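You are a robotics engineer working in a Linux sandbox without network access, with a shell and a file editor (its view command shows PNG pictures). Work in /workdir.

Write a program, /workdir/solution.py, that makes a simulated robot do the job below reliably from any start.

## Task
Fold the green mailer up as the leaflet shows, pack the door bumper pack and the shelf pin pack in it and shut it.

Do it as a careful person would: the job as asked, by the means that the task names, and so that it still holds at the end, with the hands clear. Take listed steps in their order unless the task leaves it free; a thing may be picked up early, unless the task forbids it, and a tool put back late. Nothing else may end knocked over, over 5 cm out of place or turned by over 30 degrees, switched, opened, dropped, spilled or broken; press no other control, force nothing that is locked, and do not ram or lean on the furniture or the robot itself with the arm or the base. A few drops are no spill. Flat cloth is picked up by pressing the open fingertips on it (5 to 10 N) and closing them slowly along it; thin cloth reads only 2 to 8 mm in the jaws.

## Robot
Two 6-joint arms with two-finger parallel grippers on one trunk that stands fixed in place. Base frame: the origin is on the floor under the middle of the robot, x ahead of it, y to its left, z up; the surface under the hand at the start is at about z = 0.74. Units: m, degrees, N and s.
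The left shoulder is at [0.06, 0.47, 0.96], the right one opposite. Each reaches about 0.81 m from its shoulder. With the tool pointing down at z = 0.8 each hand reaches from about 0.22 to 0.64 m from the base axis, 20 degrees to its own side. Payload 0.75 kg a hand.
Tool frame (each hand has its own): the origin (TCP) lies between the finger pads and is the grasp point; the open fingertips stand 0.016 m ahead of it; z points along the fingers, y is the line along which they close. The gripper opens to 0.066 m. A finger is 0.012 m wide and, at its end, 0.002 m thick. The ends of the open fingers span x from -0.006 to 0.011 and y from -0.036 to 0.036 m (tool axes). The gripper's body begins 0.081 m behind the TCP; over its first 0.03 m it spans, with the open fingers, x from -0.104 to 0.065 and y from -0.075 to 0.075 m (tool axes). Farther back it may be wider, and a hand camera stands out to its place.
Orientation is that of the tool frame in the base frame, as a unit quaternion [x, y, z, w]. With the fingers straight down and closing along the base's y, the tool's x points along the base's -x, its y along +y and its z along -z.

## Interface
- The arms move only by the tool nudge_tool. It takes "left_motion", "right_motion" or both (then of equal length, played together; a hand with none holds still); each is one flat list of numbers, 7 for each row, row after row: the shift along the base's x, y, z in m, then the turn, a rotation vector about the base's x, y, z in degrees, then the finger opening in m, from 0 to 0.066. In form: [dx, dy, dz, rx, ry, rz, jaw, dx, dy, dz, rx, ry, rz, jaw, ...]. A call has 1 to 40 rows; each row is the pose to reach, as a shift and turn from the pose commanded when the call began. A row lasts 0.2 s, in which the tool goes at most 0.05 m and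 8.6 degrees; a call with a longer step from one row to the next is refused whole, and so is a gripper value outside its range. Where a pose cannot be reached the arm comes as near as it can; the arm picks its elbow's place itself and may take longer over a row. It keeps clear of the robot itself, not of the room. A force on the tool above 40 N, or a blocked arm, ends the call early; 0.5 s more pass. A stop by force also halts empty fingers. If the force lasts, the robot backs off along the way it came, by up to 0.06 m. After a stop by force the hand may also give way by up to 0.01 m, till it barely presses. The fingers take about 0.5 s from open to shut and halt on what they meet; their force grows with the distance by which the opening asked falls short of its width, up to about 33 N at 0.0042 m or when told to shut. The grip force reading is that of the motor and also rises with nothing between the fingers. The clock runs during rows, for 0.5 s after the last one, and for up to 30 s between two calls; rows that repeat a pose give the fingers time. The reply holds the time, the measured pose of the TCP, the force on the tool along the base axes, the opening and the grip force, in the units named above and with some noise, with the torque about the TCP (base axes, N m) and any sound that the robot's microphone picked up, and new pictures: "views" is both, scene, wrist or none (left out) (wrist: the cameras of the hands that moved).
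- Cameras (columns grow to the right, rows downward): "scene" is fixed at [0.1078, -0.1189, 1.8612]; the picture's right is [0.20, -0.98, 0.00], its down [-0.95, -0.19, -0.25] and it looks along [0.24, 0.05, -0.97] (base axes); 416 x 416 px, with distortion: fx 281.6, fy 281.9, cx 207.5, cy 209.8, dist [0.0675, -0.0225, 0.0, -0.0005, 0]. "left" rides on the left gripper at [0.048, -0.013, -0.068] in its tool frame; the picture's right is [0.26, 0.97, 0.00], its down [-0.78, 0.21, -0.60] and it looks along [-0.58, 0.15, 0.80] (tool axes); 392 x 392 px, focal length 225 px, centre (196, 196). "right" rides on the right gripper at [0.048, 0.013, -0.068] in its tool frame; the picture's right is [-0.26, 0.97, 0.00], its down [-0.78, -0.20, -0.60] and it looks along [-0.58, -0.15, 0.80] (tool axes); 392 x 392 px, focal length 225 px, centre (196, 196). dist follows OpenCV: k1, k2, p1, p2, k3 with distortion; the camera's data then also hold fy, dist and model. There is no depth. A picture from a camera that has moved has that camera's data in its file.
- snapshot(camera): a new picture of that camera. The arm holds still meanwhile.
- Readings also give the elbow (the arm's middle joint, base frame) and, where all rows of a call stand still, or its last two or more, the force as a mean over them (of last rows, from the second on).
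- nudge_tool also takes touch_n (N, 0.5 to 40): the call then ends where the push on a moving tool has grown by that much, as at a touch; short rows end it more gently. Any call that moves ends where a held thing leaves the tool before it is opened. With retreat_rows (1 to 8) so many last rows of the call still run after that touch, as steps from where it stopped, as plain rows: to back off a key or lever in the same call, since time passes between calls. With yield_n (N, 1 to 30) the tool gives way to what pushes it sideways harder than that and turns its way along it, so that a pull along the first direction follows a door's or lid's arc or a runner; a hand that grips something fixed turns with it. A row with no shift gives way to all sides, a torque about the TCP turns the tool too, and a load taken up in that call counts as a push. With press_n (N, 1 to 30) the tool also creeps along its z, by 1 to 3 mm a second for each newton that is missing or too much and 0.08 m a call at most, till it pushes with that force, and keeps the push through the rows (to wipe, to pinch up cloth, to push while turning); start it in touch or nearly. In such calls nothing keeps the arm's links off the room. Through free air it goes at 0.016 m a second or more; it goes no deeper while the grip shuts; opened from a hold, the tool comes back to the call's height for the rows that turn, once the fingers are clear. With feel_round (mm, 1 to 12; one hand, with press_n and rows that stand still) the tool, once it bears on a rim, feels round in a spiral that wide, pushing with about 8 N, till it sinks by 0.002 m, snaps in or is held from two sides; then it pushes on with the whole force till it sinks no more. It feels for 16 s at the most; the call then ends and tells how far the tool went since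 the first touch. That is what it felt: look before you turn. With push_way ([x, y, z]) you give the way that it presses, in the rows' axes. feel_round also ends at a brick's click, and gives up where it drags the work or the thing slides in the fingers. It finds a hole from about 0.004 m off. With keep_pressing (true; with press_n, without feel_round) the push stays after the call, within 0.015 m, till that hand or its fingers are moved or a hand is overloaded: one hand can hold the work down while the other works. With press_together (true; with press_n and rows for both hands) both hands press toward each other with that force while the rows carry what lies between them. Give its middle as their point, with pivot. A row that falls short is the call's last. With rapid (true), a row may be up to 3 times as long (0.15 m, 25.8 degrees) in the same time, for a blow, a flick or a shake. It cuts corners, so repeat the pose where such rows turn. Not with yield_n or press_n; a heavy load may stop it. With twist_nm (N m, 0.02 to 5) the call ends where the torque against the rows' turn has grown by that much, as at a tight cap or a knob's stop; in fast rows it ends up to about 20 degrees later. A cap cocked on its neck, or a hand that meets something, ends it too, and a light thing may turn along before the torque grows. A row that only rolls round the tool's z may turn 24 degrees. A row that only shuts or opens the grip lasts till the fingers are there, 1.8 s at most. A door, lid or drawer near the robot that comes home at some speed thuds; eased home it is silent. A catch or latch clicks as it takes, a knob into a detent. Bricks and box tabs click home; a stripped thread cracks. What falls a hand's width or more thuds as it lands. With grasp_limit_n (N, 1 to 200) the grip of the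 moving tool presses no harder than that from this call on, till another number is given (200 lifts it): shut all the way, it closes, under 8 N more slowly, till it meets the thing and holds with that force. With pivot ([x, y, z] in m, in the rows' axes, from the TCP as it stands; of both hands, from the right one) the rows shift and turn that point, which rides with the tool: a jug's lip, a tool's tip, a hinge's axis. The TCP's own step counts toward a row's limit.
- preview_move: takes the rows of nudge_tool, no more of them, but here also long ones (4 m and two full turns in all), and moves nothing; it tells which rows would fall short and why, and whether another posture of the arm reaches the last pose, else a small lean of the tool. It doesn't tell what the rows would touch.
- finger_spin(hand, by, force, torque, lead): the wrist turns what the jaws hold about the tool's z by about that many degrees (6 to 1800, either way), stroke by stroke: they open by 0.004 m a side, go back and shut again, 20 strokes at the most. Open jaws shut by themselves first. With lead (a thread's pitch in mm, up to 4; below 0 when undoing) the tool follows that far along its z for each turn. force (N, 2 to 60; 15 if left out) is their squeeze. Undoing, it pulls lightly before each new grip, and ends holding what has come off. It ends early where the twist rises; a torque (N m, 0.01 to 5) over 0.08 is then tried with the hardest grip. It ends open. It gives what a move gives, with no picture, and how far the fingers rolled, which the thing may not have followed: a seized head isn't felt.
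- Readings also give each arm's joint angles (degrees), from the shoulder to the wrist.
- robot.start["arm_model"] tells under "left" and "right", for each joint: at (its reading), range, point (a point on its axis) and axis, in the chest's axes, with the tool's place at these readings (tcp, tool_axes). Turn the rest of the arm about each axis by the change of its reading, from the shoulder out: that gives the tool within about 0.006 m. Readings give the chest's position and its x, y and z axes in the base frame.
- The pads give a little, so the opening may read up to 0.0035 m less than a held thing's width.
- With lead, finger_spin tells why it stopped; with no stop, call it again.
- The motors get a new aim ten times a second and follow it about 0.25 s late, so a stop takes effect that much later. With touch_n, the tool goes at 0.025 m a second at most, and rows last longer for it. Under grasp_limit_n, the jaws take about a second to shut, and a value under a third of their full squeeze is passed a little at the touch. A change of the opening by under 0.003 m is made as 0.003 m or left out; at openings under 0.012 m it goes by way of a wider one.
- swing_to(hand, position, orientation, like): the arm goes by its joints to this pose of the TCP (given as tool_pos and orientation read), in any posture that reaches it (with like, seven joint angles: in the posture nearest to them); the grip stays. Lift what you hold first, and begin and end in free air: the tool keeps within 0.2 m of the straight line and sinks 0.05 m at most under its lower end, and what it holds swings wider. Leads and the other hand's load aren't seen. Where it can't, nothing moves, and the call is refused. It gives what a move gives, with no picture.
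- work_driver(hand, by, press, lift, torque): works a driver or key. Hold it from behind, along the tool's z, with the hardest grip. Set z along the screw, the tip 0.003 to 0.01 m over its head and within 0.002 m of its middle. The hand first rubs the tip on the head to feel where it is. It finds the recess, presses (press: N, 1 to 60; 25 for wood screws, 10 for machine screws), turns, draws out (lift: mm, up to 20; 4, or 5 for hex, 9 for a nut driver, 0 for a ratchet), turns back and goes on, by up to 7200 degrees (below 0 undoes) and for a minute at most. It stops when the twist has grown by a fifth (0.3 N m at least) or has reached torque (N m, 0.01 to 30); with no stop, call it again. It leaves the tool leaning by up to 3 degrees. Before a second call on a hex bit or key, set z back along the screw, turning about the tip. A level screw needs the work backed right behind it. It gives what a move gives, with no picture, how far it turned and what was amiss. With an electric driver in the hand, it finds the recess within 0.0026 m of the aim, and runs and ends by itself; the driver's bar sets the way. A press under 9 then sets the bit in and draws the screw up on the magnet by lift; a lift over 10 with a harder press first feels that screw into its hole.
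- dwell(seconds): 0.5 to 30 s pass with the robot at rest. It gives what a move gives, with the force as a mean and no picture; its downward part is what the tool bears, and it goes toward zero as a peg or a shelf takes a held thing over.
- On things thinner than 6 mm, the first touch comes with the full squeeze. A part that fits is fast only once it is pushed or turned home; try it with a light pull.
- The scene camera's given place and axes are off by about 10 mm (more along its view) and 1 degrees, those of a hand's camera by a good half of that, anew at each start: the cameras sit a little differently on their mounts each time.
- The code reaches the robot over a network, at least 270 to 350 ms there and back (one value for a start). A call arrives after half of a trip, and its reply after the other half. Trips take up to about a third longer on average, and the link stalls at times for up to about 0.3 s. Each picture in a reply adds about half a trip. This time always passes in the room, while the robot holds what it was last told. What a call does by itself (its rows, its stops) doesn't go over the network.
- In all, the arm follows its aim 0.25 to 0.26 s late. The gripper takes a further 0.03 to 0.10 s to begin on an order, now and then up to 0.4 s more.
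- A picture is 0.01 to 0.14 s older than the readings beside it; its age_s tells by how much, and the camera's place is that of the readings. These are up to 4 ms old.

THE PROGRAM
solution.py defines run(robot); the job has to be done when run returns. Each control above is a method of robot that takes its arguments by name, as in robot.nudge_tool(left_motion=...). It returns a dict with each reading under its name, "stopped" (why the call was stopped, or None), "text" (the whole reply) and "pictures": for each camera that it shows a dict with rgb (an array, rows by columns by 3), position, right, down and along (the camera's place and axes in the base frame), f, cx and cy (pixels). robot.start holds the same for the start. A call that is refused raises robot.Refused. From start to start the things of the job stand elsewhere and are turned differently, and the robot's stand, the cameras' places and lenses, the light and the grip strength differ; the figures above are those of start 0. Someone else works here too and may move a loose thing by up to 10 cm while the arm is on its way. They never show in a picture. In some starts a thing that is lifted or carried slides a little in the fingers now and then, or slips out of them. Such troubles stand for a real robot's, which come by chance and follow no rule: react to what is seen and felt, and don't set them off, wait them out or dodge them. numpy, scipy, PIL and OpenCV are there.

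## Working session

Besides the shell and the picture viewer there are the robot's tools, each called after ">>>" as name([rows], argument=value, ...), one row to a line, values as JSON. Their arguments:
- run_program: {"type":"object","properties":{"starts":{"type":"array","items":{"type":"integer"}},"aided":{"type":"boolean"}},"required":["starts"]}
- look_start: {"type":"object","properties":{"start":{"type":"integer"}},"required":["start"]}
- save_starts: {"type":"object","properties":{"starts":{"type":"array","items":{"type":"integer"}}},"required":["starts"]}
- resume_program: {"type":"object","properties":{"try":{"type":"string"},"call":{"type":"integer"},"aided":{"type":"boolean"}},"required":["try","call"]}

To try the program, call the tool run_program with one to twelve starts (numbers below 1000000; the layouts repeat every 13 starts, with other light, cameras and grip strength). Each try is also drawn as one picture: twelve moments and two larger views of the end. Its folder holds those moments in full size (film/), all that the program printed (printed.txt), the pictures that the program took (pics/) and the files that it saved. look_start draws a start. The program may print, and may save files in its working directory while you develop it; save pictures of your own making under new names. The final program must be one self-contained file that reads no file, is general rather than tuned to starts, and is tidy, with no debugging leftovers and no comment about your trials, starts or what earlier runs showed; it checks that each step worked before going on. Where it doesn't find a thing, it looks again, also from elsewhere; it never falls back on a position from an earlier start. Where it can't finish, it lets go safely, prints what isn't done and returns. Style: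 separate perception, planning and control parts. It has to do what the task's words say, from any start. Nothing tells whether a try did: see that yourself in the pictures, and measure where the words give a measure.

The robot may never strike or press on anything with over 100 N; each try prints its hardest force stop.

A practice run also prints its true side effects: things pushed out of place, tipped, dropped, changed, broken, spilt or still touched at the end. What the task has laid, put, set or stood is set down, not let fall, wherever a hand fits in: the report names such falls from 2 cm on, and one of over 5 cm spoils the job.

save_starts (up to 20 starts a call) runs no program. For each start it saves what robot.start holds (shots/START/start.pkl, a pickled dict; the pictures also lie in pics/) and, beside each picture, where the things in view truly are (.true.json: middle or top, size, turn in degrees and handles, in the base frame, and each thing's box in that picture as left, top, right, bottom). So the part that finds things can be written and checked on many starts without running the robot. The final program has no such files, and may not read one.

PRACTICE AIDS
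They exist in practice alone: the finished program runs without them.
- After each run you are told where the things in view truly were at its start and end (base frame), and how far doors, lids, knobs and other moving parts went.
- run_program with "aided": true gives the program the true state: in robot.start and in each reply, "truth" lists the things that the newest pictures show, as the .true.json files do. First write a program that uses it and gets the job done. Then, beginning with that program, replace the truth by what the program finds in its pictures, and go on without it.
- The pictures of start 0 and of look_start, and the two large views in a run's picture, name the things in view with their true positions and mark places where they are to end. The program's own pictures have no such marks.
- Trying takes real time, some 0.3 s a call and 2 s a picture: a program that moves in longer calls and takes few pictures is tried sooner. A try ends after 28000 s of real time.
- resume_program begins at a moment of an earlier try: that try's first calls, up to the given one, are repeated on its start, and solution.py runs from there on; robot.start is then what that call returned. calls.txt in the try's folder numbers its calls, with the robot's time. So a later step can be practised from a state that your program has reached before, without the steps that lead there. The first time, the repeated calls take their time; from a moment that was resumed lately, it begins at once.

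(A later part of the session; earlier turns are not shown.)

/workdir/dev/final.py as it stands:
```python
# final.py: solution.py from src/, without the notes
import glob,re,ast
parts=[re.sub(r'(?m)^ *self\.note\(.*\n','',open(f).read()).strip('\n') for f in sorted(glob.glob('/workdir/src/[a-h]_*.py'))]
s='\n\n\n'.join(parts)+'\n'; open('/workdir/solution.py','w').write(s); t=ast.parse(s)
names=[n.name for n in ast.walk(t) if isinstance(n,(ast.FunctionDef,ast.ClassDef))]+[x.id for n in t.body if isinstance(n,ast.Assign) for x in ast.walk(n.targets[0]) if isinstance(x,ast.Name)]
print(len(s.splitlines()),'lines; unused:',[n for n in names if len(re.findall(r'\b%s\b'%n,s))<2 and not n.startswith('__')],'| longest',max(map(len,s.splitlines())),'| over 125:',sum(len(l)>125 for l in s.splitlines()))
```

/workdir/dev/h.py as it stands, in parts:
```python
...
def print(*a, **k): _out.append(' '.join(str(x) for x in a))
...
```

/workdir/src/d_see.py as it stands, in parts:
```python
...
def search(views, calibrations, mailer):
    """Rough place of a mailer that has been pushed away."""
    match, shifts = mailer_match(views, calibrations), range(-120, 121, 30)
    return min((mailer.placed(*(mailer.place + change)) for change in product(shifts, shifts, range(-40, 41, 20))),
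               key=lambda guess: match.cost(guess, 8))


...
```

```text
truly, at the end (base frame, m): green mailer middle [0.369, 0.166, 0.741], turned -81.0 degrees; door bumper pack middle [0.478, -0.191, 0.749], turned 8.0 degrees; green mailer inside top [0.373, 0.167, 0.743], turned -81.0 degrees; shelf pin pack middle [0.666, 0.406, 0.749], turned -89.0 degrees; green mailer left front ear middle [0.255, 0.279, 0.741], turned to -0.0 degrees (shut 90.0, open 0.0); green mailer left wall top middle [0.342, 0.334, 0.741], turned to 0.0 degrees (shut 90.0, open 0.0); green mailer right wall top middle [0.396, -0.001, 0.741], turned to 0.0 degrees (shut 90.0, open 0.0); green mailer left outer wall middle [0.347, 0.3, 0.741], turned to 0.0 degrees (shut 90.0, open 0.0); green mailer right outer wall middle [0.39, 0.033, 0.741], turned to 0.0 degrees (shut 90.0, open 0.0); green mailer left inner wall middle [0.337, 0.368, 0.741], turned to 0.0 degrees (shut 90.0, open 0.0); green mailer right inner wall middle [0.401, -0.035, 0.741], turned to 0.0 degrees (shut 90.0, open 0.0); green mailer right front ear middle [0.296, 0.025, 0.741], turned to -0.0 degrees (shut 90.0, open 0.0); green mailer right back ear middle [0.482, 0.054, 0.741], turned to 0.0 degrees (shut 90.0, open 0.0); green mailer front wall middle [0.275, 0.151, 0.741], turned to 0.0 degrees (shut 90.0, open 0.0); green mailer left back ear middle [0.442, 0.308, 0.741], turned to 0.0 degrees (shut 90.0, open 0.0); green mailer back wall middle [0.463, 0.182, 0.741], turned to -0.0 degrees (shut 90.0, open 0.0)
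truly, parts that move: green mailer right front ear turns from 90 (shut) to 0 (open) degrees: -0 at the start, -0 to -0 on the way, -0 at the end; green mailer right wall top turns from 90 (shut) to 0 (open) degrees: 0 at the start, 0 to 0 on the way, 0 at the end; green mailer right inner wall turns from 90 (shut) to 0 (open) degrees: 0 at the start, 0 to 0 on the way, 0 at the end; green mailer right outer wall turns from 90 (shut) to 0 (open) degrees: 0 at the start, 0 to 0 on the way, 0 at the end; green mailer left back ear turns from 90 (shut) to 0 (open) degrees: 0 at the start, 0 to 0 on the way, 0 at the end; green mailer left outer wall turns from 90 (shut) to 0 (open) degrees: 0 at the start, 0 to 0 on the way, 0 at the end; green mailer left wall top turns from 90 (shut) to 0 (open) degrees: 0 at the start, 0 to 0 on the way, 0 at the end; green mailer left inner wall turns from 90 (shut) to 0 (open) degrees: 0 at the start, 0 to 0 on the way, 0 at the end
Backing off, as the shelf pin pack is not between the fingers
Backing off, as the left hand cannot reach [665. 407. 745.]
Backing off, as the left hand cannot reach [665. 407. 745.]
Backing off, as the left hand cannot reach [664. 407. 745.]
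Backing off, as the left hand cannot reach [665. 407. 745.]
Backing off, as the left hand cannot reach [664. 407. 745.]
Stopped, as it did not work in 6 tries. Not done: clear the packs away; bring the blank within reach; fold the front wall; fold the back wall; fold the ears in; fold the outer side walls; lock the right side wall; lock the left side wall; fold the tuck flap; fold the wings; put the packs in; shut the lid.

start 110: the program ran to its end; ended at 1476 s after 456 calls; force stops 0; side effects: none; picture: runs/065_start110/film.png
truly, at the start (base frame, m): green mailer middle [0.291, -0.011, 0.741], turned -106.0 degrees; door bumper pack middle [0.417, -0.334, 0.749], turned 32.0 degrees; green mailer inside top [0.295, -0.012, 0.743], turned -106.0 degrees; shelf pin pack middle [0.58, 0.253, 0.749], turned -43.0 degrees; green mailer right back ear middle [0.348, -0.16, 0.741], turned to 0.0 degrees (shut 90.0, open 0.0); green mailer right outer wall middle [0.255, -0.141, 0.741], turned to 0.0 degrees (shut 90.0, open 0.0); green mailer right wall top middle [0.246, -0.175, 0.741], turned to 0.0 degrees (shut 90.0, open 0.0); green mailer back wall middle [0.383, -0.037, 0.741], turned to -0.0 degrees (shut 90.0, open 0.0); green mailer right inner wall middle [0.236, -0.208, 0.741], turned to 0.0 degrees (shut 90.0, open 0.0); green mailer right lid wing middle [0.444, -0.174, 0.741], turned to 0.0 degrees (shut 90.0, open 0.0); green mailer right front ear middle [0.166, -0.11, 0.741], turned to -0.0 degrees (shut 90.0, open 0.0); green mailer left front ear middle [0.235, 0.138, 0.741], turned to -0.0 degrees (shut 90.0, open 0.0); green mailer lid middle [0.474, -0.062, 0.741], turned to -0.0 degrees (shut 90.0, open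 0.0); green mailer left outer wall middle [0.327, 0.119, 0.741], turned to 0.0 degrees (shut 90.0, open 0.0); green mailer left wall top middle [0.337, 0.152, 0.741], turned to 0.0 degrees (shut 90.0, open 0.0); green mailer front wall middle [0.199, 0.014, 0.741], turned to 0.0 degrees (shut 90.0, open 0.0)
truly, at the end (base frame, m): green mailer left wall top middle [0.344, 0.1, 0.805], turned to 81.0 degrees (shut 90.0, open 0.0); green mailer right wall top middle [0.361, -0.1, 0.805], turned to 78.4 degrees (shut 90.0, open 0.0); green mailer left lid wing middle [0.345, 0.091, 0.779], turned to 92.5 degrees (shut 90.0, open 0.0); green mailer left outer wall middle [0.344, 0.103, 0.773], turned to 89.6 degrees (shut 90.0, open 0.0); green mailer right lid wing middle [0.36, -0.091, 0.779], turned to 92.6 degrees (shut 90.0, open 0.0); green mailer left inner wall middle [0.344, 0.096, 0.775], turned to 98.3 degrees (shut 90.0, open 0.0); green mailer right outer wall middle [0.362, -0.103, 0.773], turned to 89.7 degrees (shut 90.0, open 0.0); green mailer right inner wall middle [0.361, -0.096, 0.775], turned to 100.8 degrees (shut 90.0, open 0.0); green mailer lid middle [0.353, 0.0, 0.802], turned to 91.0 degrees (shut 90.0, open 0.0); green mailer front wall middle [0.288, -0.006, 0.773], turned to 89.3 degrees (shut 90.0, open 0.0); green mailer tuck flap middle [0.291, -0.005, 0.772], turned to 88.5 degrees (shut 90.0, open 0.0); green mailer back wall middle [0.416, 0.006, 0.773], turned to 91.1 degrees (shut 90.0, open 0.0); mailer leaflet middle [0.625, -0.416, 0.873], turned -93.0 degrees
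truly, parts that move: green mailer right back ear turns from 90 (shut) to 0 (open) degrees: 0 at the start, -39 to 151.3 on the way, 89.6 at the end; green mailer right outer wall turns from 90 (shut) to 0 (open) degrees: 0 at the start, -0.5 to 90.4 on the way, 89.7 at the end; green mailer right wall top turns from 90 (shut) to 0 (open) degrees: 0 at the start, -0.3 to 79.7 on the way, 78.4 at the end; green mailer back wall turns from 90 (shut) to 0 (open) degrees: -0 at the start, -0 to 101.2 on the way, 91.1 at the end; green mailer right inner wall turns from 90 (shut) to 0 (open) degrees: 0 at the start, 0 to 117.8 on the way, 100.8 at the end; green mailer right lid wing turns from 90 (shut) to 0 (open) degrees: 0 at the start, 0 to 156.9 on the way, 92.6 at the end; green mailer right front ear turns from 90 (shut) to 0 (open) degrees: -0 at the start, -40.1 to 155 on the way, 89.6 at the end; green mailer left front ear turns from 90 (shut) to 0 (open) degrees: -0 at the start, -40.1 to 152.4 on the way, 89.6 at the end
The mailer is folded, packed and shut.

start 111: the program ran to its end; ended at 1593 s after 509 calls; force stops 0; side effects: none; picture: runs/065_start111/film.png
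truly, at the start (base frame, m): green mailer middle [0.292, 0.019, 0.741], turned -62.0 degrees; door bumper pack middle [0.235, -0.256, 0.749], turned -99.0 degrees; green mailer inside top [0.296, 0.021, 0.743], turned -62.0 degrees; shelf pin pack middle [0.266, 0.354, 0.749], turned -77.0 degrees; green mailer right outer wall middle [0.355, -0.101, 0.741], turned to 0.0 degrees (shut 90.0, open 0.0); green mailer right wall top middle [0.371, -0.131, 0.741], turned to 0.0 degrees (shut 90.0, open 0.0); green mailer left lid wing middle [0.407, 0.21, 0.741], turned to 0.0 degrees (shut 90.0, open 0.0); green mailer left back ear middle [0.316, 0.177, 0.741], turned to 0.0 degrees (shut 90.0, open 0.0); green mailer right back ear middle [0.435, -0.051, 0.741], turned to 0.0 degrees (shut 90.0, open 0.0); green mailer right inner wall middle [0.387, -0.162, 0.741], turned to 0.0 degrees (shut 90.0, open 0.0); green mailer right front ear middle [0.269, -0.139, 0.741], turned to -0.0 degrees (shut 90.0, open 0.0); green mailer back wall middle [0.377, 0.063, 0.741], turned to -0.0 degrees (shut 90.0, open 0.0); green mailer front wall middle [0.208, -0.026, 0.741], turned to 0.0 degrees (shut 90.0, open 0.0); green mailer lid middle [0.46, 0.107, 0.741], turned to 0.0 degrees (shut 90.0, open 0.0); green mailer left outer wall middle [0.229, 0.138, 0.741], turned to 0.0 degrees (shut 90.0, open 0.0); green mailer left wall top middle [0.213, 0.169, 0.741], turned to 0.0 degrees (shut 90.0, open 0.0)
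truly, at the end (base frame, m): green mailer left wall top middle [0.332, 0.096, 0.805], turned to 81.3 degrees (shut 90.0, open 0.0); green mailer right wall top middle [0.351, -0.104, 0.805], turned to 78.9 degrees (shut 90.0, open 0.0); green mailer left lid wing middle [0.333, 0.087, 0.779], turned to 91.7 degrees (shut 90.0, open 0.0); green mailer left outer wall middle [0.332, 0.099, 0.773], turned to 89.6 degrees (shut 90.0, open 0.0); green mailer right lid wing middle [0.351, -0.095, 0.779], turned to 93.2 degrees (shut 90.0, open 0.0); green mailer left inner wall middle [0.333, 0.092, 0.775], turned to 98.0 degrees (shut 90.0, open 0.0); green mailer right outer wall middle [0.352, -0.107, 0.773], turned to 89.7 degrees (shut 90.0, open 0.0); green mailer right inner wall middle [0.351, -0.1, 0.775], turned to 100.3 degrees (shut 90.0, open 0.0); green mailer lid middle [0.342, -0.004, 0.802], turned to 91.0 degrees (shut 90.0, open 0.0); green mailer front wall middle [0.278, -0.01, 0.773], turned to 89.3 degrees (shut 90.0, open 0.0); green mailer tuck flap middle [0.281, -0.01, 0.772], turned to 88.6 degrees (shut 90.0, open 0.0); green mailer back wall middle [0.405, 0.002, 0.773], turned to 91.1 degrees (shut 90.0, open 0.0); mailer leaflet middle [0.621, -0.446, 0.873], turned -71.0 degrees
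truly, parts that move: green mailer right outer wall turns from 90 (shut) to 0 (open) degrees: 0 at the start, 0 to 90.5 on the way, 89.7 at the end; green mailer right wall top turns from 90 (shut) to 0 (open) degrees: 0 at the start, -0.1 to 80.1 on the way, 78.9 at the end; green mailer left lid wing turns from 90 (shut) to 0 (open) degrees: 0 at the start, -10.4 to 155.6 on the way, 91.7 at the end; green mailer left back ear turns from 90 (shut) to 0 (open) degrees: 0 at the start, -44.5 to 153.3 on the way, 89.6 at the end; green mailer right back ear turns from 90 (shut) to 0 (open) degrees: 0 at the start, -44.5 to 152.3 on the way, 89.6 at the end; green mailer right inner wall turns from 90 (shut) to 0 (open) degrees: 0 at the start, 0 to 119 on the way, 100.3 at the end; green mailer right front ear turns from 90 (shut) to 0 (open) degrees: -0 at the start, -42.3 to 156.9 on the way, 89.6 at the end; green mailer back wall turns from 90 (shut) to 0 (open) degrees: -0 at the start, -0 to 102 on the way, 91.1 at the end
Backing off, as the left inner does not come off the table
The mailer is folded, packed and shut.

start 112: the program ran to its end; ended at 1578 s after 489 calls; force stops 0; side effects: none; picture: runs/065_start112/film.png
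truly, at the start (base frame, m): green mailer middle [0.278, -0.066, 0.741], turned -101.0 degrees; door bumper pack middle [0.35, -0.409, 0.749], turned -67.0 degrees; green mailer inside top [0.282, -0.067, 0.743], turned -101.0 degrees; shelf pin pack middle [0.407, 0.286, 0.749], turned 27.0 degrees; green mailer right lid wing middle [0.442, -0.217, 0.741], turned to 0.0 degrees (shut 90.0, open 0.0); green mailer right back ear middle [0.345, -0.211, 0.741], turned to 0.0 degrees (shut 90.0, open 0.0); green mailer right inner wall middle [0.237, -0.266, 0.741], turned to 0.0 degrees (shut 90.0, open 0.0); green mailer right wall top middle [0.244, -0.233, 0.741], turned to 0.0 degrees (shut 90.0, open 0.0); green mailer right outer wall middle [0.251, -0.198, 0.741], turned to 0.0 degrees (shut 90.0, open 0.0); green mailer lid middle [0.464, -0.104, 0.741], turned to -0.0 degrees (shut 90.0, open 0.0); green mailer left outer wall middle [0.305, 0.066, 0.741], turned to 0.0 degrees (shut 90.0, open 0.0); green mailer left wall top middle [0.312, 0.1, 0.741], turned to 0.0 degrees (shut 90.0, open 0.0); green mailer left front ear middle [0.211, 0.079, 0.741], turned to -0.0 degrees (shut 90.0, open 0.0); green mailer left inner wall middle [0.318, 0.134, 0.741], turned to 0.0 degrees (shut 90.0, open 0.0); green mailer tuck flap middle [0.552, -0.122, 0.741], turned to -0.0 degrees (shut 90.0, open 0.0); green mailer back wall middle [0.372, -0.085, 0.741], turned to -0.0 degrees (shut 90.0, open 0.0)
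truly, at the end (base frame, m): green mailer right wall top middle [0.37, -0.106, 0.805], turned to 82.9 degrees (shut 90.0, open 0.0); green mailer left wall top middle [0.355, 0.094, 0.805], turned to 82.3 degrees (shut 90.0, open 0.0); green mailer left lid wing middle [0.356, 0.085, 0.779], turned to 93.2 degrees (shut 90.0, open 0.0); green mailer right lid wing middle [0.369, -0.092, 0.779], turned to 103.2 degrees (shut 90.0, open 0.0); green mailer left outer wall middle [0.355, 0.097, 0.773], turned to 89.6 degrees (shut 90.0, open 0.0); green mailer right outer wall middle [0.37, -0.109, 0.773], turned to 89.6 degrees (shut 90.0, open 0.0); green mailer left inner wall middle [0.356, 0.09, 0.774], turned to 97.0 degrees (shut 90.0, open 0.0); green mailer right inner wall middle [0.369, -0.102, 0.774], turned to 96.4 degrees (shut 90.0, open 0.0); green mailer lid middle [0.363, -0.006, 0.802], turned to 91.1 degrees (shut 90.0, open 0.0); green mailer front wall middle [0.298, -0.01, 0.773], turned to 89.4 degrees (shut 90.0, open 0.0); green mailer tuck flap middle [0.301, -0.01, 0.772], turned to 88.5 degrees (shut 90.0, open 0.0); green mailer back wall middle [0.426, -0.001, 0.773], turned to 91.0 degrees (shut 90.0, open 0.0)
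truly, parts that move: green mailer right lid wing turns from 90 (shut) to 0 (open) degrees: 0 at the start, 0 to 172 on the way, 103.2 at the end; green mailer right back ear turns from 90 (shut) to 0 (open) degrees: 0 at the start, -48 to 151.8 on the way, 89.6 at the end; green mailer right inner wall turns from 90 (shut) to 0 (open) degrees: 0 at the start, 0 to 116.4 on the way, 96.4 at the end; green mailer right wall top turns from 90 (shut) to 0 (open) degrees: 0 at the start, -0.1 to 98.3 on the way, 82.9 at the end; green mailer right outer wall turns from 90 (shut) to 0 (open) degrees: 0 at the start, -0.9 to 92.4 on the way, 89.6 at the end; green mailer lid turns from 90 (shut) to 0 (open) degrees: -0 at the start, -64.8 to 91.1 on the way, 91.1 at the end; green mailer left outer wall turns from 90 (shut) to 0 (open) degrees: 0 at the start, 0 to 92.3 on the way, 89.6 at the end; green mailer left wall top turns from 90 (shut) to 0 (open) degrees: 0 at the start, -0.1 to 98 on the way, 82.3 at the end
The mailer is folded, packed and shut.

start 113: the program ran to its end; ended at 1548 s after 492 calls; force stops 0; side effects: none; picture: runs/065_start113/film.png
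truly, at the start (base frame, m): green mailer middle [0.32, 0.009, 0.741], turned -112.0 degrees; door bumper pack middle [0.571, -0.246, 0.749], turned -29.0 degrees; green mailer inside top [0.324, 0.008, 0.743], turned -112.0 degrees; shelf pin pack middle [0.293, 0.286, 0.749], turned 86.0 degrees; green mailer left front ear middle [0.281, 0.164, 0.741], turned to -0.0 degrees (shut 90.0, open 0.0); green mailer left outer wall middle [0.371, 0.134, 0.741], turned to 0.0 degrees (shut 90.0, open 0.0); green mailer left wall top middle [0.384, 0.167, 0.741], turned to 0.0 degrees (shut 90.0, open 0.0); green mailer left inner wall middle [0.397, 0.198, 0.741], turned to 0.0 degrees (shut 90.0, open 0.0); green mailer front wall middle [0.232, 0.045, 0.741], turned to 0.0 degrees (shut 90.0, open 0.0); green mailer left back ear middle [0.456, 0.093, 0.741], turned to 0.0 degrees (shut 90.0, open 0.0); green mailer back wall middle [0.409, -0.027, 0.741], turned to -0.0 degrees (shut 90.0, open 0.0); green mailer left lid wing middle [0.54, 0.045, 0.741], turned to 0.0 degrees (shut 90.0, open 0.0); mailer leaflet middle [0.698, -0.577, 0.873], turned -93.0 degrees; green mailer right front ear middle [0.185, -0.075, 0.741], turned to -0.0 degrees (shut 90.0, open 0.0); green mailer right outer wall middle [0.27, -0.116, 0.741], turned to 0.0 degrees (shut 90.0, open 0.0); green mailer lid middle [0.496, -0.062, 0.741], turned to -0.0 degrees (shut 90.0, open 0.0)
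truly, at the end (base frame, m): green mailer right wall top middle [0.37, -0.109, 0.805], turned to 81.7 degrees (shut 90.0, open 0.0); green mailer left wall top middle [0.356, 0.091, 0.805], turned to 80.8 degrees (shut 90.0, open 0.0); green mailer left lid wing middle [0.356, 0.082, 0.779], turned to 92.1 degrees (shut 90.0, open 0.0); green mailer right lid wing middle [0.369, -0.1, 0.779], turned to 91.8 degrees (shut 90.0, open 0.0); green mailer left outer wall middle [0.355, 0.094, 0.773], turned to 89.6 degrees (shut 90.0, open 0.0); green mailer left inner wall middle [0.356, 0.087, 0.775], turned to 98.5 degrees (shut 90.0, open 0.0); green mailer right outer wall middle [0.37, -0.112, 0.773], turned to 89.6 degrees (shut 90.0, open 0.0); green mailer right inner wall middle [0.37, -0.105, 0.774], turned to 97.5 degrees (shut 90.0, open 0.0); green mailer lid middle [0.363, -0.009, 0.802], turned to 91.0 degrees (shut 90.0, open 0.0); green mailer front wall middle [0.298, -0.013, 0.773], turned to 89.2 degrees (shut 90.0, open 0.0); green mailer tuck flap middle [0.301, -0.013, 0.772], turned to 88.6 degrees (shut 90.0, open 0.0); green mailer back wall middle [0.426, -0.004, 0.773], turned to 91.1 degrees (shut 90.0, open 0.0)
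truly, parts that move: green mailer left front ear turns from 90 (shut) to 0 (open) degrees: -0 at the start, -48.4 to 150.8 on the way, 89.6 at the end; green mailer left outer wall turns from 90 (shut) to 0 (open) degrees: 0 at the start, 0 to 91.4 on the way, 89.6 at the end; green mailer left wall top turns from 90 (shut) to 0 (open) degrees: 0 at the start, -0.1 to 98.2 on the way, 80.8 at the end; green mailer left inner wall turns from 90 (shut) to 0 (open) degrees: 0 at the start, 0 to 110.9 on the way, 98.5 at the end; green mailer front wall turns from 90 (shut) to 0 (open) degrees: 0 at the start, 0 to 151.9 on the way, 89.2 at the end; green mailer left back ear turns from 90 (shut) to 0 (open) degrees: 0 at the start, -28.9 to 148.8 on the way, 89.6 at the end; green mailer back wall turns from 90 (shut) to 0 (open) degrees: -0 at the start, -0 to 101.9 on the way, 91.1 at the end; green mailer left lid wing turns from 90 (shut) to 0 (open) degrees: 0 at the start, -9.5 to 156.3 on the way, 92.1 at the end
Backing off, as the shelf pin pack is not between the fingers
Backing off, as the shelf pin pack is not between the fingers
The mailer is folded, packed and shut.

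start 114: the program ran to its end; ended at 1487 s after 473 calls; force stops 0; side effects: none; picture: runs/065_start114/film.png
truly, at the start (base frame, m): green mailer middle [0.31, 0.055, 0.741], turned -121.0 degrees; door bumper pack middle [0.472, -0.249, 0.749], turned 162.0 degrees; green mailer inside top [0.313, 0.053, 0.743], turned -121.0 degrees; shelf pin pack middle [0.41, 0.408, 0.749], turned 9.0 degrees; green mailer right back ear middle [0.325, -0.103, 0.741], turned to 0.0 degrees (shut 90.0, open 0.0); green mailer back wall middle [0.392, 0.006, 0.741], turned to -0.0 degrees (shut 90.0, open 0.0); green mailer left outer wall middle [0.379, 0.171, 0.741], turned to 0.0 degrees (shut 90.0, open 0.0); green mailer left wall top middle [0.397, 0.201, 0.741], turned to 0.0 degrees (shut 90.0, open 0.0); green mailer left inner wall middle [0.414, 0.231, 0.741], turned to 0.0 degrees (shut 90.0, open 0.0); green mailer left front ear middle [0.295, 0.214, 0.741], turned to -0.0 degrees (shut 90.0, open 0.0); green mailer right lid wing middle [0.415, -0.142, 0.741], turned to 0.0 degrees (shut 90.0, open 0.0); green mailer right outer wall middle [0.241, -0.061, 0.741], turned to 0.0 degrees (shut 90.0, open 0.0); green mailer lid middle [0.473, -0.042, 0.741], turned to -0.0 degrees (shut 90.0, open 0.0); green mailer right wall top middle [0.223, -0.091, 0.741], turned to 0.0 degrees (shut 90.0, open 0.0); green mailer left back ear middle [0.457, 0.118, 0.741], turned to 0.0 degrees (shut 90.0, open 0.0); green mailer right inner wall middle [0.205, -0.12, 0.741], turned to 0.0 degrees (shut 90.0, open 0.0)
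truly, at the end (base frame, m): green mailer left wall top middle [0.35, 0.088, 0.805], turned to 80.9 degrees (shut 90.0, open 0.0); green mailer right wall top middle [0.365, -0.111, 0.805], turned to 78.6 degrees (shut 90.0, open 0.0); green mailer left lid wing middle [0.35, 0.08, 0.779], turned to 91.9 degrees (shut 90.0, open 0.0); green mailer left outer wall middle [0.349, 0.092, 0.773], turned to 89.6 degrees (shut 90.0, open 0.0); green mailer left inner wall middle [0.35, 0.085, 0.775], turned to 98.4 degrees (shut 90.0, open 0.0); green mailer right lid wing middle [0.365, -0.102, 0.779], turned to 92.4 degrees (shut 90.0, open 0.0); green mailer right outer wall middle [0.366, -0.115, 0.773], turned to 89.7 degrees (shut 90.0, open 0.0); green mailer right inner wall middle [0.365, -0.108, 0.775], turned to 100.6 degrees (shut 90.0, open 0.0); green mailer lid middle [0.358, -0.011, 0.802], turned to 91.0 degrees (shut 90.0, open 0.0); green mailer front wall middle [0.293, -0.016, 0.773], turned to 89.3 degrees (shut 90.0, open 0.0); green mailer tuck flap middle [0.296, -0.016, 0.772], turned to 88.6 degrees (shut 90.0, open 0.0); green mailer back wall middle [0.421, -0.006, 0.773], turned to 91.1 degrees (shut 90.0, open 0.0)
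truly, parts that move: green mailer right back ear turns from 90 (shut) to 0 (open) degrees: 0 at the start, -38.5 to 153 on the way, 89.6 at the end; green mailer back wall turns from 90 (shut) to 0 (open) degrees: -0 at the start, -0 to 102.8 on the way, 91.1 at the end; green mailer left outer wall turns from 90 (shut) to 0 (open) degrees: 0 at the start, 0 to 91.5 on the way, 89.6 at the end; green mailer left wall top turns from 90 (shut) to 0 (open) degrees: 0 at the start, -0.1 to 98.2 on the way, 80.9 at the end; green mailer left inner wall turns from 90 (shut) to 0 (open) degrees: 0 at the start, 0 to 111.1 on the way, 98.4 at the end; green mailer left front ear turns from 90 (shut) to 0 (open) degrees: -0 at the start, -43.4 to 152.8 on the way, 89.6 at the end; green mailer right lid wing turns from 90 (shut) to 0 (open) degrees: 0 at the start, 0 to 157.5 on the way, 92.4 at the end; green mailer right outer wall turns from 90 (shut) to 0 (open) degrees: 0 at the start, -0.4 to 90.5 on the way, 89.7 at the end
The mailer is folded, packed and shut.

start 116: the program ran to its end; ended at 1427 s after 457 calls; force stops 0; side effects: none; picture: runs/065_start116/film.png
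truly, at the start (base frame, m): green mailer middle [0.407, -0.004, 0.741], turned -32.0 degrees; door bumper pack middle [0.409, -0.289, 0.749], turned 160.0 degrees; green mailer inside top [0.409, 0.0, 0.743], turned -32.0 degrees; shelf pin pack middle [0.522, 0.384, 0.749], turned -52.0 degrees; green mailer left back ear middle [0.348, 0.144, 0.741], turned to 0.0 degrees (shut 90.0, open 0.0); green mailer left lid wing middle [0.41, 0.219, 0.741], turned to 0.0 degrees (shut 90.0, open 0.0); green mailer back wall middle [0.458, 0.078, 0.741], turned to -0.0 degrees (shut 90.0, open 0.0); green mailer lid middle [0.507, 0.157, 0.741], turned to 0.0 degrees (shut 90.0, open 0.0); green mailer left outer wall middle [0.293, 0.068, 0.741], turned to 0.0 degrees (shut 90.0, open 0.0); green mailer left wall top middle [0.263, 0.086, 0.741], turned to 0.0 degrees (shut 90.0, open 0.0); green mailer left inner wall middle [0.234, 0.104, 0.741], turned to 0.0 degrees (shut 90.0, open 0.0); green mailer tuck flap middle [0.555, 0.234, 0.741], turned to -0.0 degrees (shut 90.0, open 0.0); green mailer left front ear middle [0.248, -0.016, 0.741], turned to -0.0 degrees (shut 90.0, open 0.0); green mailer front wall middle [0.357, -0.085, 0.741], turned to 0.0 degrees (shut 90.0, open 0.0); green mailer right lid wing middle [0.606, 0.098, 0.741], turned to 0.0 degrees (shut 90.0, open 0.0); green mailer right back ear middle [0.566, 0.009, 0.741], turned to 0.0 degrees (shut 90.0, open 0.0)
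truly, at the end (base frame, m): green mailer left wall top middle [0.338, 0.096, 0.805], turned to 83.8 degrees (shut 90.0, open 0.0); green mailer right wall top middle [0.36, -0.103, 0.805], turned to 83.0 degrees (shut 90.0, open 0.0); green mailer left lid wing middle [0.339, 0.088, 0.779], turned to 90.5 degrees (shut 90.0, open 0.0); green mailer right lid wing middle [0.359, -0.095, 0.779], turned to 89.1 degrees (shut 90.0, open 0.0); green mailer left outer wall middle [0.338, 0.099, 0.773], turned to 89.6 degrees (shut 90.0, open 0.0); green mailer left inner wall middle [0.339, 0.092, 0.774], turned to 95.6 degrees (shut 90.0, open 0.0); green mailer right outer wall middle [0.36, -0.106, 0.773], turned to 89.6 degrees (shut 90.0, open 0.0); green mailer right inner wall middle [0.359, -0.099, 0.774], turned to 96.3 degrees (shut 90.0, open 0.0); green mailer lid middle [0.349, -0.003, 0.802], turned to 91.2 degrees (shut 90.0, open 0.0); green mailer front wall middle [0.285, -0.01, 0.773], turned to 89.4 degrees (shut 90.0, open 0.0); green mailer tuck flap middle [0.288, -0.01, 0.772], turned to 88.4 degrees (shut 90.0, open 0.0); green mailer back wall middle [0.412, 0.003, 0.773], turned to 90.9 degrees (shut 90.0, open 0.0); mailer leaflet middle [0.643, -0.414, 0.873], turned -82.0 degrees
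truly, parts that move: green mailer left back ear turns from 90 (shut) to 0 (open) degrees: 0 at the start, -42.4 to 151.3 on the way, 89.6 at the end; green mailer left lid wing turns from 90 (shut) to 0 (open) degrees: 0 at the start, -9.8 to 155.5 on the way, 90.5 at the end; green mailer back wall turns from 90 (shut) to 0 (open) degrees: -0 at the start, -0.1 to 104 on the way, 90.9 at the end; green mailer lid turns from 90 (shut) to 0 (open) degrees: 0 at the start, -63.5 to 91.2 on the way, 91.2 at the end; green mailer left outer wall turns from 90 (shut) to 0 (open) degrees: 0 at the start, 0 to 91.1 on the way, 89.6 at the end; green mailer left wall top turns from 90 (shut) to 0 (open) degrees: 0 at the start, 0 to 98.3 on the way, 83.8 at the end; green mailer left inner wall turns from 90 (shut) to 0 (open) degrees: 0 at the start, 0 to 113.2 on the way, 95.6 at the end; green mailer tuck flap turns from 90 (shut) to 0 (open) degrees: -0 at the start, -0.7 to 120.3 on the way, 88.4 at the end
The mailer is folded, packed and shut.
```

```bash
cd /workdir; cp solution.py dev/final_v1.py; sed -n 28,52p runs/065_start109/calls.txt | tr '\n' ';'; ls runs/065_start109/pics | grep png | sed -n 18,40p | tr '\n' ' '; ls runs/065_start109/film; cat dev/pics.py
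```

```text
28 98.0 s nudge_tool;29 98.3 s snapshot;30 98.9 s snapshot;31 108.5 s nudge_tool;32 109.6 s nudge_tool;33 110.0 s snapshot;34 114.2 s nudge_tool;35 114.6 s snapshot;36 116.5 s nudge_tool;37 118.5 s nudge_tool;38 120.7 s nudge_tool;39 123.2 s nudge_tool;40 124.9 s nudge_tool;41 126.8 s nudge_tool;42 129.5 s nudge_tool;43 131.7 s nudge_tool;44 134.1 s nudge_tool;45 136.4 s nudge_tool;46 137.9 s nudge_tool;47 139.3 s nudge_tool;48 141.2 s nudge_tool;49 150.3 s nudge_tool;50 154.2 s nudge_tool;51 154.5 s snapshot;52 155.1 s snapshot;034_left.png 035_right.png 039_left.png 040_right.png 044_left.png 047_left.png 067_left.png 068_right.png 072_left.png 074_left.png 085_left.png 086_right.png 088_left.png 099_left.png 100_right.png 103_left.png 113_left.png 114_right.png 117_left.png 127_left.png 128_right.png 130_left.png 140_left.png 00_0s.png
01_25s.png
02_37s.png
03_66s.png
04_94s.png
05_121s.png
06_136s.png
07_175s.png
08_202s.png
09_244s.png
10_285s.png
11_328s.png
# pics.py RUN n[:cam] ... [s=scale] [c=cols] [z=half width of the crop round the fingertips]
import sys
exec(open('/workdir/dev/chk.py').read())
run=glob.glob('/workdir/runs/%s*'%sys.argv[1])[0]; L=pickle.load(open(run+'/log.pkl','rb')); o=dict(a.split('=') for a in sys.argv[2:] if '=' in a); ims=[]
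for a in sys.argv[2:]:
    if '=' in a: continue
    for n,kw,r,i in L:
        if i==int(a):
            for h,p in r['pictures'].items():
                im=p['rgb'][...,::-1]; im=im if h=='scene' else im[::-1,::-1]; z=int(o.get('z',0))
                if h=='scene': im=im[110:290,110:290] if 'full' not in o else im
                elif z: im=im[196-z:196+z,196-z:196+z]
                im=cv2.resize(im,(392,392),interpolation=cv2.INTER_CUBIC); cv2.putText(im,'%d %s'%(i,h),(3,14),0,.5,(0,0,255),1); ims.append(im)
sheet(ims,int(o.get('c',min(4,len(ims)))),float(o.get('s',.8)))
```

```bash
cd /workdir; python3 - <<'EOF'
import cv2,numpy as np
d='runs/065_start109/'
ims=[cv2.resize(cv2.imread(d+f),(392,392)) for f in ('pics/044_left.png','pics/047_left.png','pics/074_left.png')]
F=[cv2.imread(d+'film/'+f) for f in ('05_121s.png','06_136s.png')]; print(F[0].shape)
F=[cv2.resize(f,(588,int(588*f.shape[0]/f.shape[1]))) for f in F]
cv2.imwrite('v/m.png',np.vstack([np.hstack(ims),np.hstack(F)]))
EOF
```

```text
(400, 640, 3)
```

View /workdir/v/m.png

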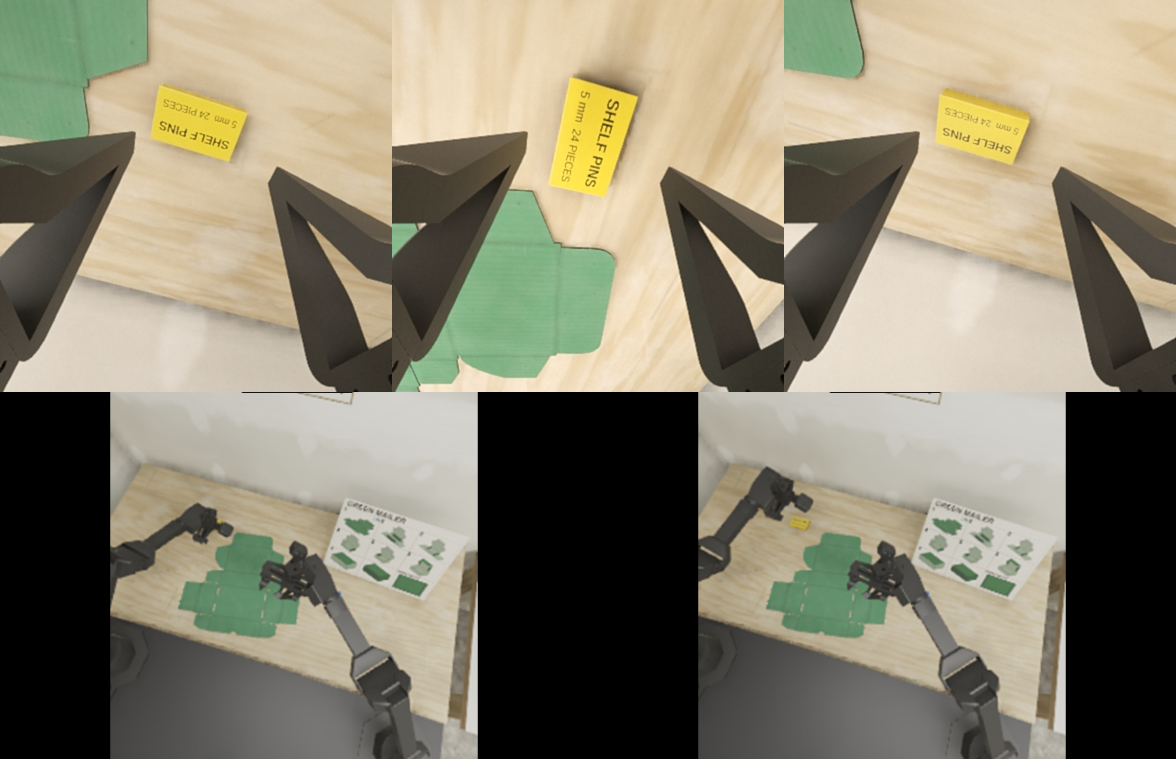

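```bash
cd /workdir; python3 dev/o.py 063_start53 6 6 n=40 w=140; cat > /tmp/w.py <<'EOF'
import glob,re,sys
for d in sorted(glob.glob('/workdir/runs/06[013]*')):
    step=0; s=''
    for l in open(d+'/out.txt'):
        m=re.match(r'== step (\d+)',l)
        if m: step=int(m[1])
        if step==10:
            g=lambda k:(re.search(' '+k+r'=(-?\d+)',l) or [0,'0'])[1]
            e=lambda k:(re.search(' '+k+r'([+-]\d+)',l) or [0,''])[1]
            if ' held ' in l: s+=' [%s/%s]'%(g('lw'),g('rw'))
            if ' S2 ' in l: s+=' %s%s/%s%s'%(g('lw'),e('lw'),g('rw'),e('rw'))
    if s: print(d[-11:],s)
EOF
python3 /tmp/w.py
```

```text
# 063_start53
== 6 c212
221 S1 @364 82 -91.5 front=84 back=74 lid=-35 lfe=91 lbe=88 lw=10 rfe=94 rbe=90 | mf0.01 e-3.6 1.8 0.1
227 S1 @364 82 -91.7 | mf0.01 e-3.5 2.4 -0.2
233 S1 @365 83 -91.8 | mf0.01 e-2.8 2.7 -0.3
239 S1 @365 83 -91.9 | mf0.01 e-2.4 2.9 -0.3
245 S1 @366 83 -92.0 | mf0.01 e-2.0 3.1 -0.4
251 S1 @365 83 -92.4 lo=2 | mf0.01 e-2.5 3.3 -0.8
Backing off, as the left inner does not come off the table
271 S2 @365 81 -91.2 lo=5 | mf0.03 e-2.7 1.1 0.3
280 S1 @364 82 -91.6 | mf0.01 e-3.7 1.8 -0.2
289 S2 @365 81 -91.2 lo=49 lt=4 li=4 | mf0.03 e-2.5 1.2 0.2
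297 S1 @365 80 -90.6 | mf0.01 e-2.7 -0.2 0.9
303 S1 @358 82 -90.7 ro=8 | mf0.02 e-10.1 2.2 0.9 ro+8
311 S2 @365 81 -91.2 ro=48 rt=8 ri=9 | mf0.03 e-2.3 1.4 0.3
060_start39  [158/0] 93/0 [0/155] 93/91
060_start40  [157/0] 92/0 [0/155] 93/92
060_start41  [157/0] 92/0 [0/157] 93/91
060_start42  [158/0] 93/0 [0/158] 93/94
060_start43  [156/0] 90/0 [0/158] 90/93
060_start44  [157/0] 93/0 [0/156] 93/91
060_start45  [155/0] 91/0 [0/156] 91/91
061_start52  [156/0] 91/0 [0/156] 91/92
061_start54  [156/0] 91/0 [0/156] 91/91
061_start55  [156/0] 92/0 [0/156] 92/92
061_start56  [157/0] 92/2 [0/156] 93/91
061_start57  [156/0] 92/0 [0/155] 92/92
061_start58  [156/0] 92/2 [0/158] 92/93
061_start59  [157/0] 92/0 [0/157] 92/89
061_start60  [155/0] 92/2 [0/155] 92/88
061_start61  [156/0] 93/0 [0/157] 93/93
061_start62  [154/0] 88/0 [0/155] 88/91
063_start27  [155/0] 88/0 [0/155] 88/92
063_start53  [157/0] 92/0 [0/156] 92/92
063_start59  [157/0] 88/0 [0/157] 88/93
063_start63  [157/0] 92/0 [0/156] 93/90
063_start64  [157/0] 93/2 [0/155] 93/92
063_start65  [156/0] 91/0 [0/156] 91/92
063_start66  [156/0] 92/0 [0/157] 92/93
063_start67  [156/0] 92/0 [0/156] 91/92
063_start68  [157/0] 93/0 [0/155] 93/92
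063_start69  [156/0] 92/2 [0/158] 92/92
063_start70  [156/0] 92/2 [0/156] 92/93
```

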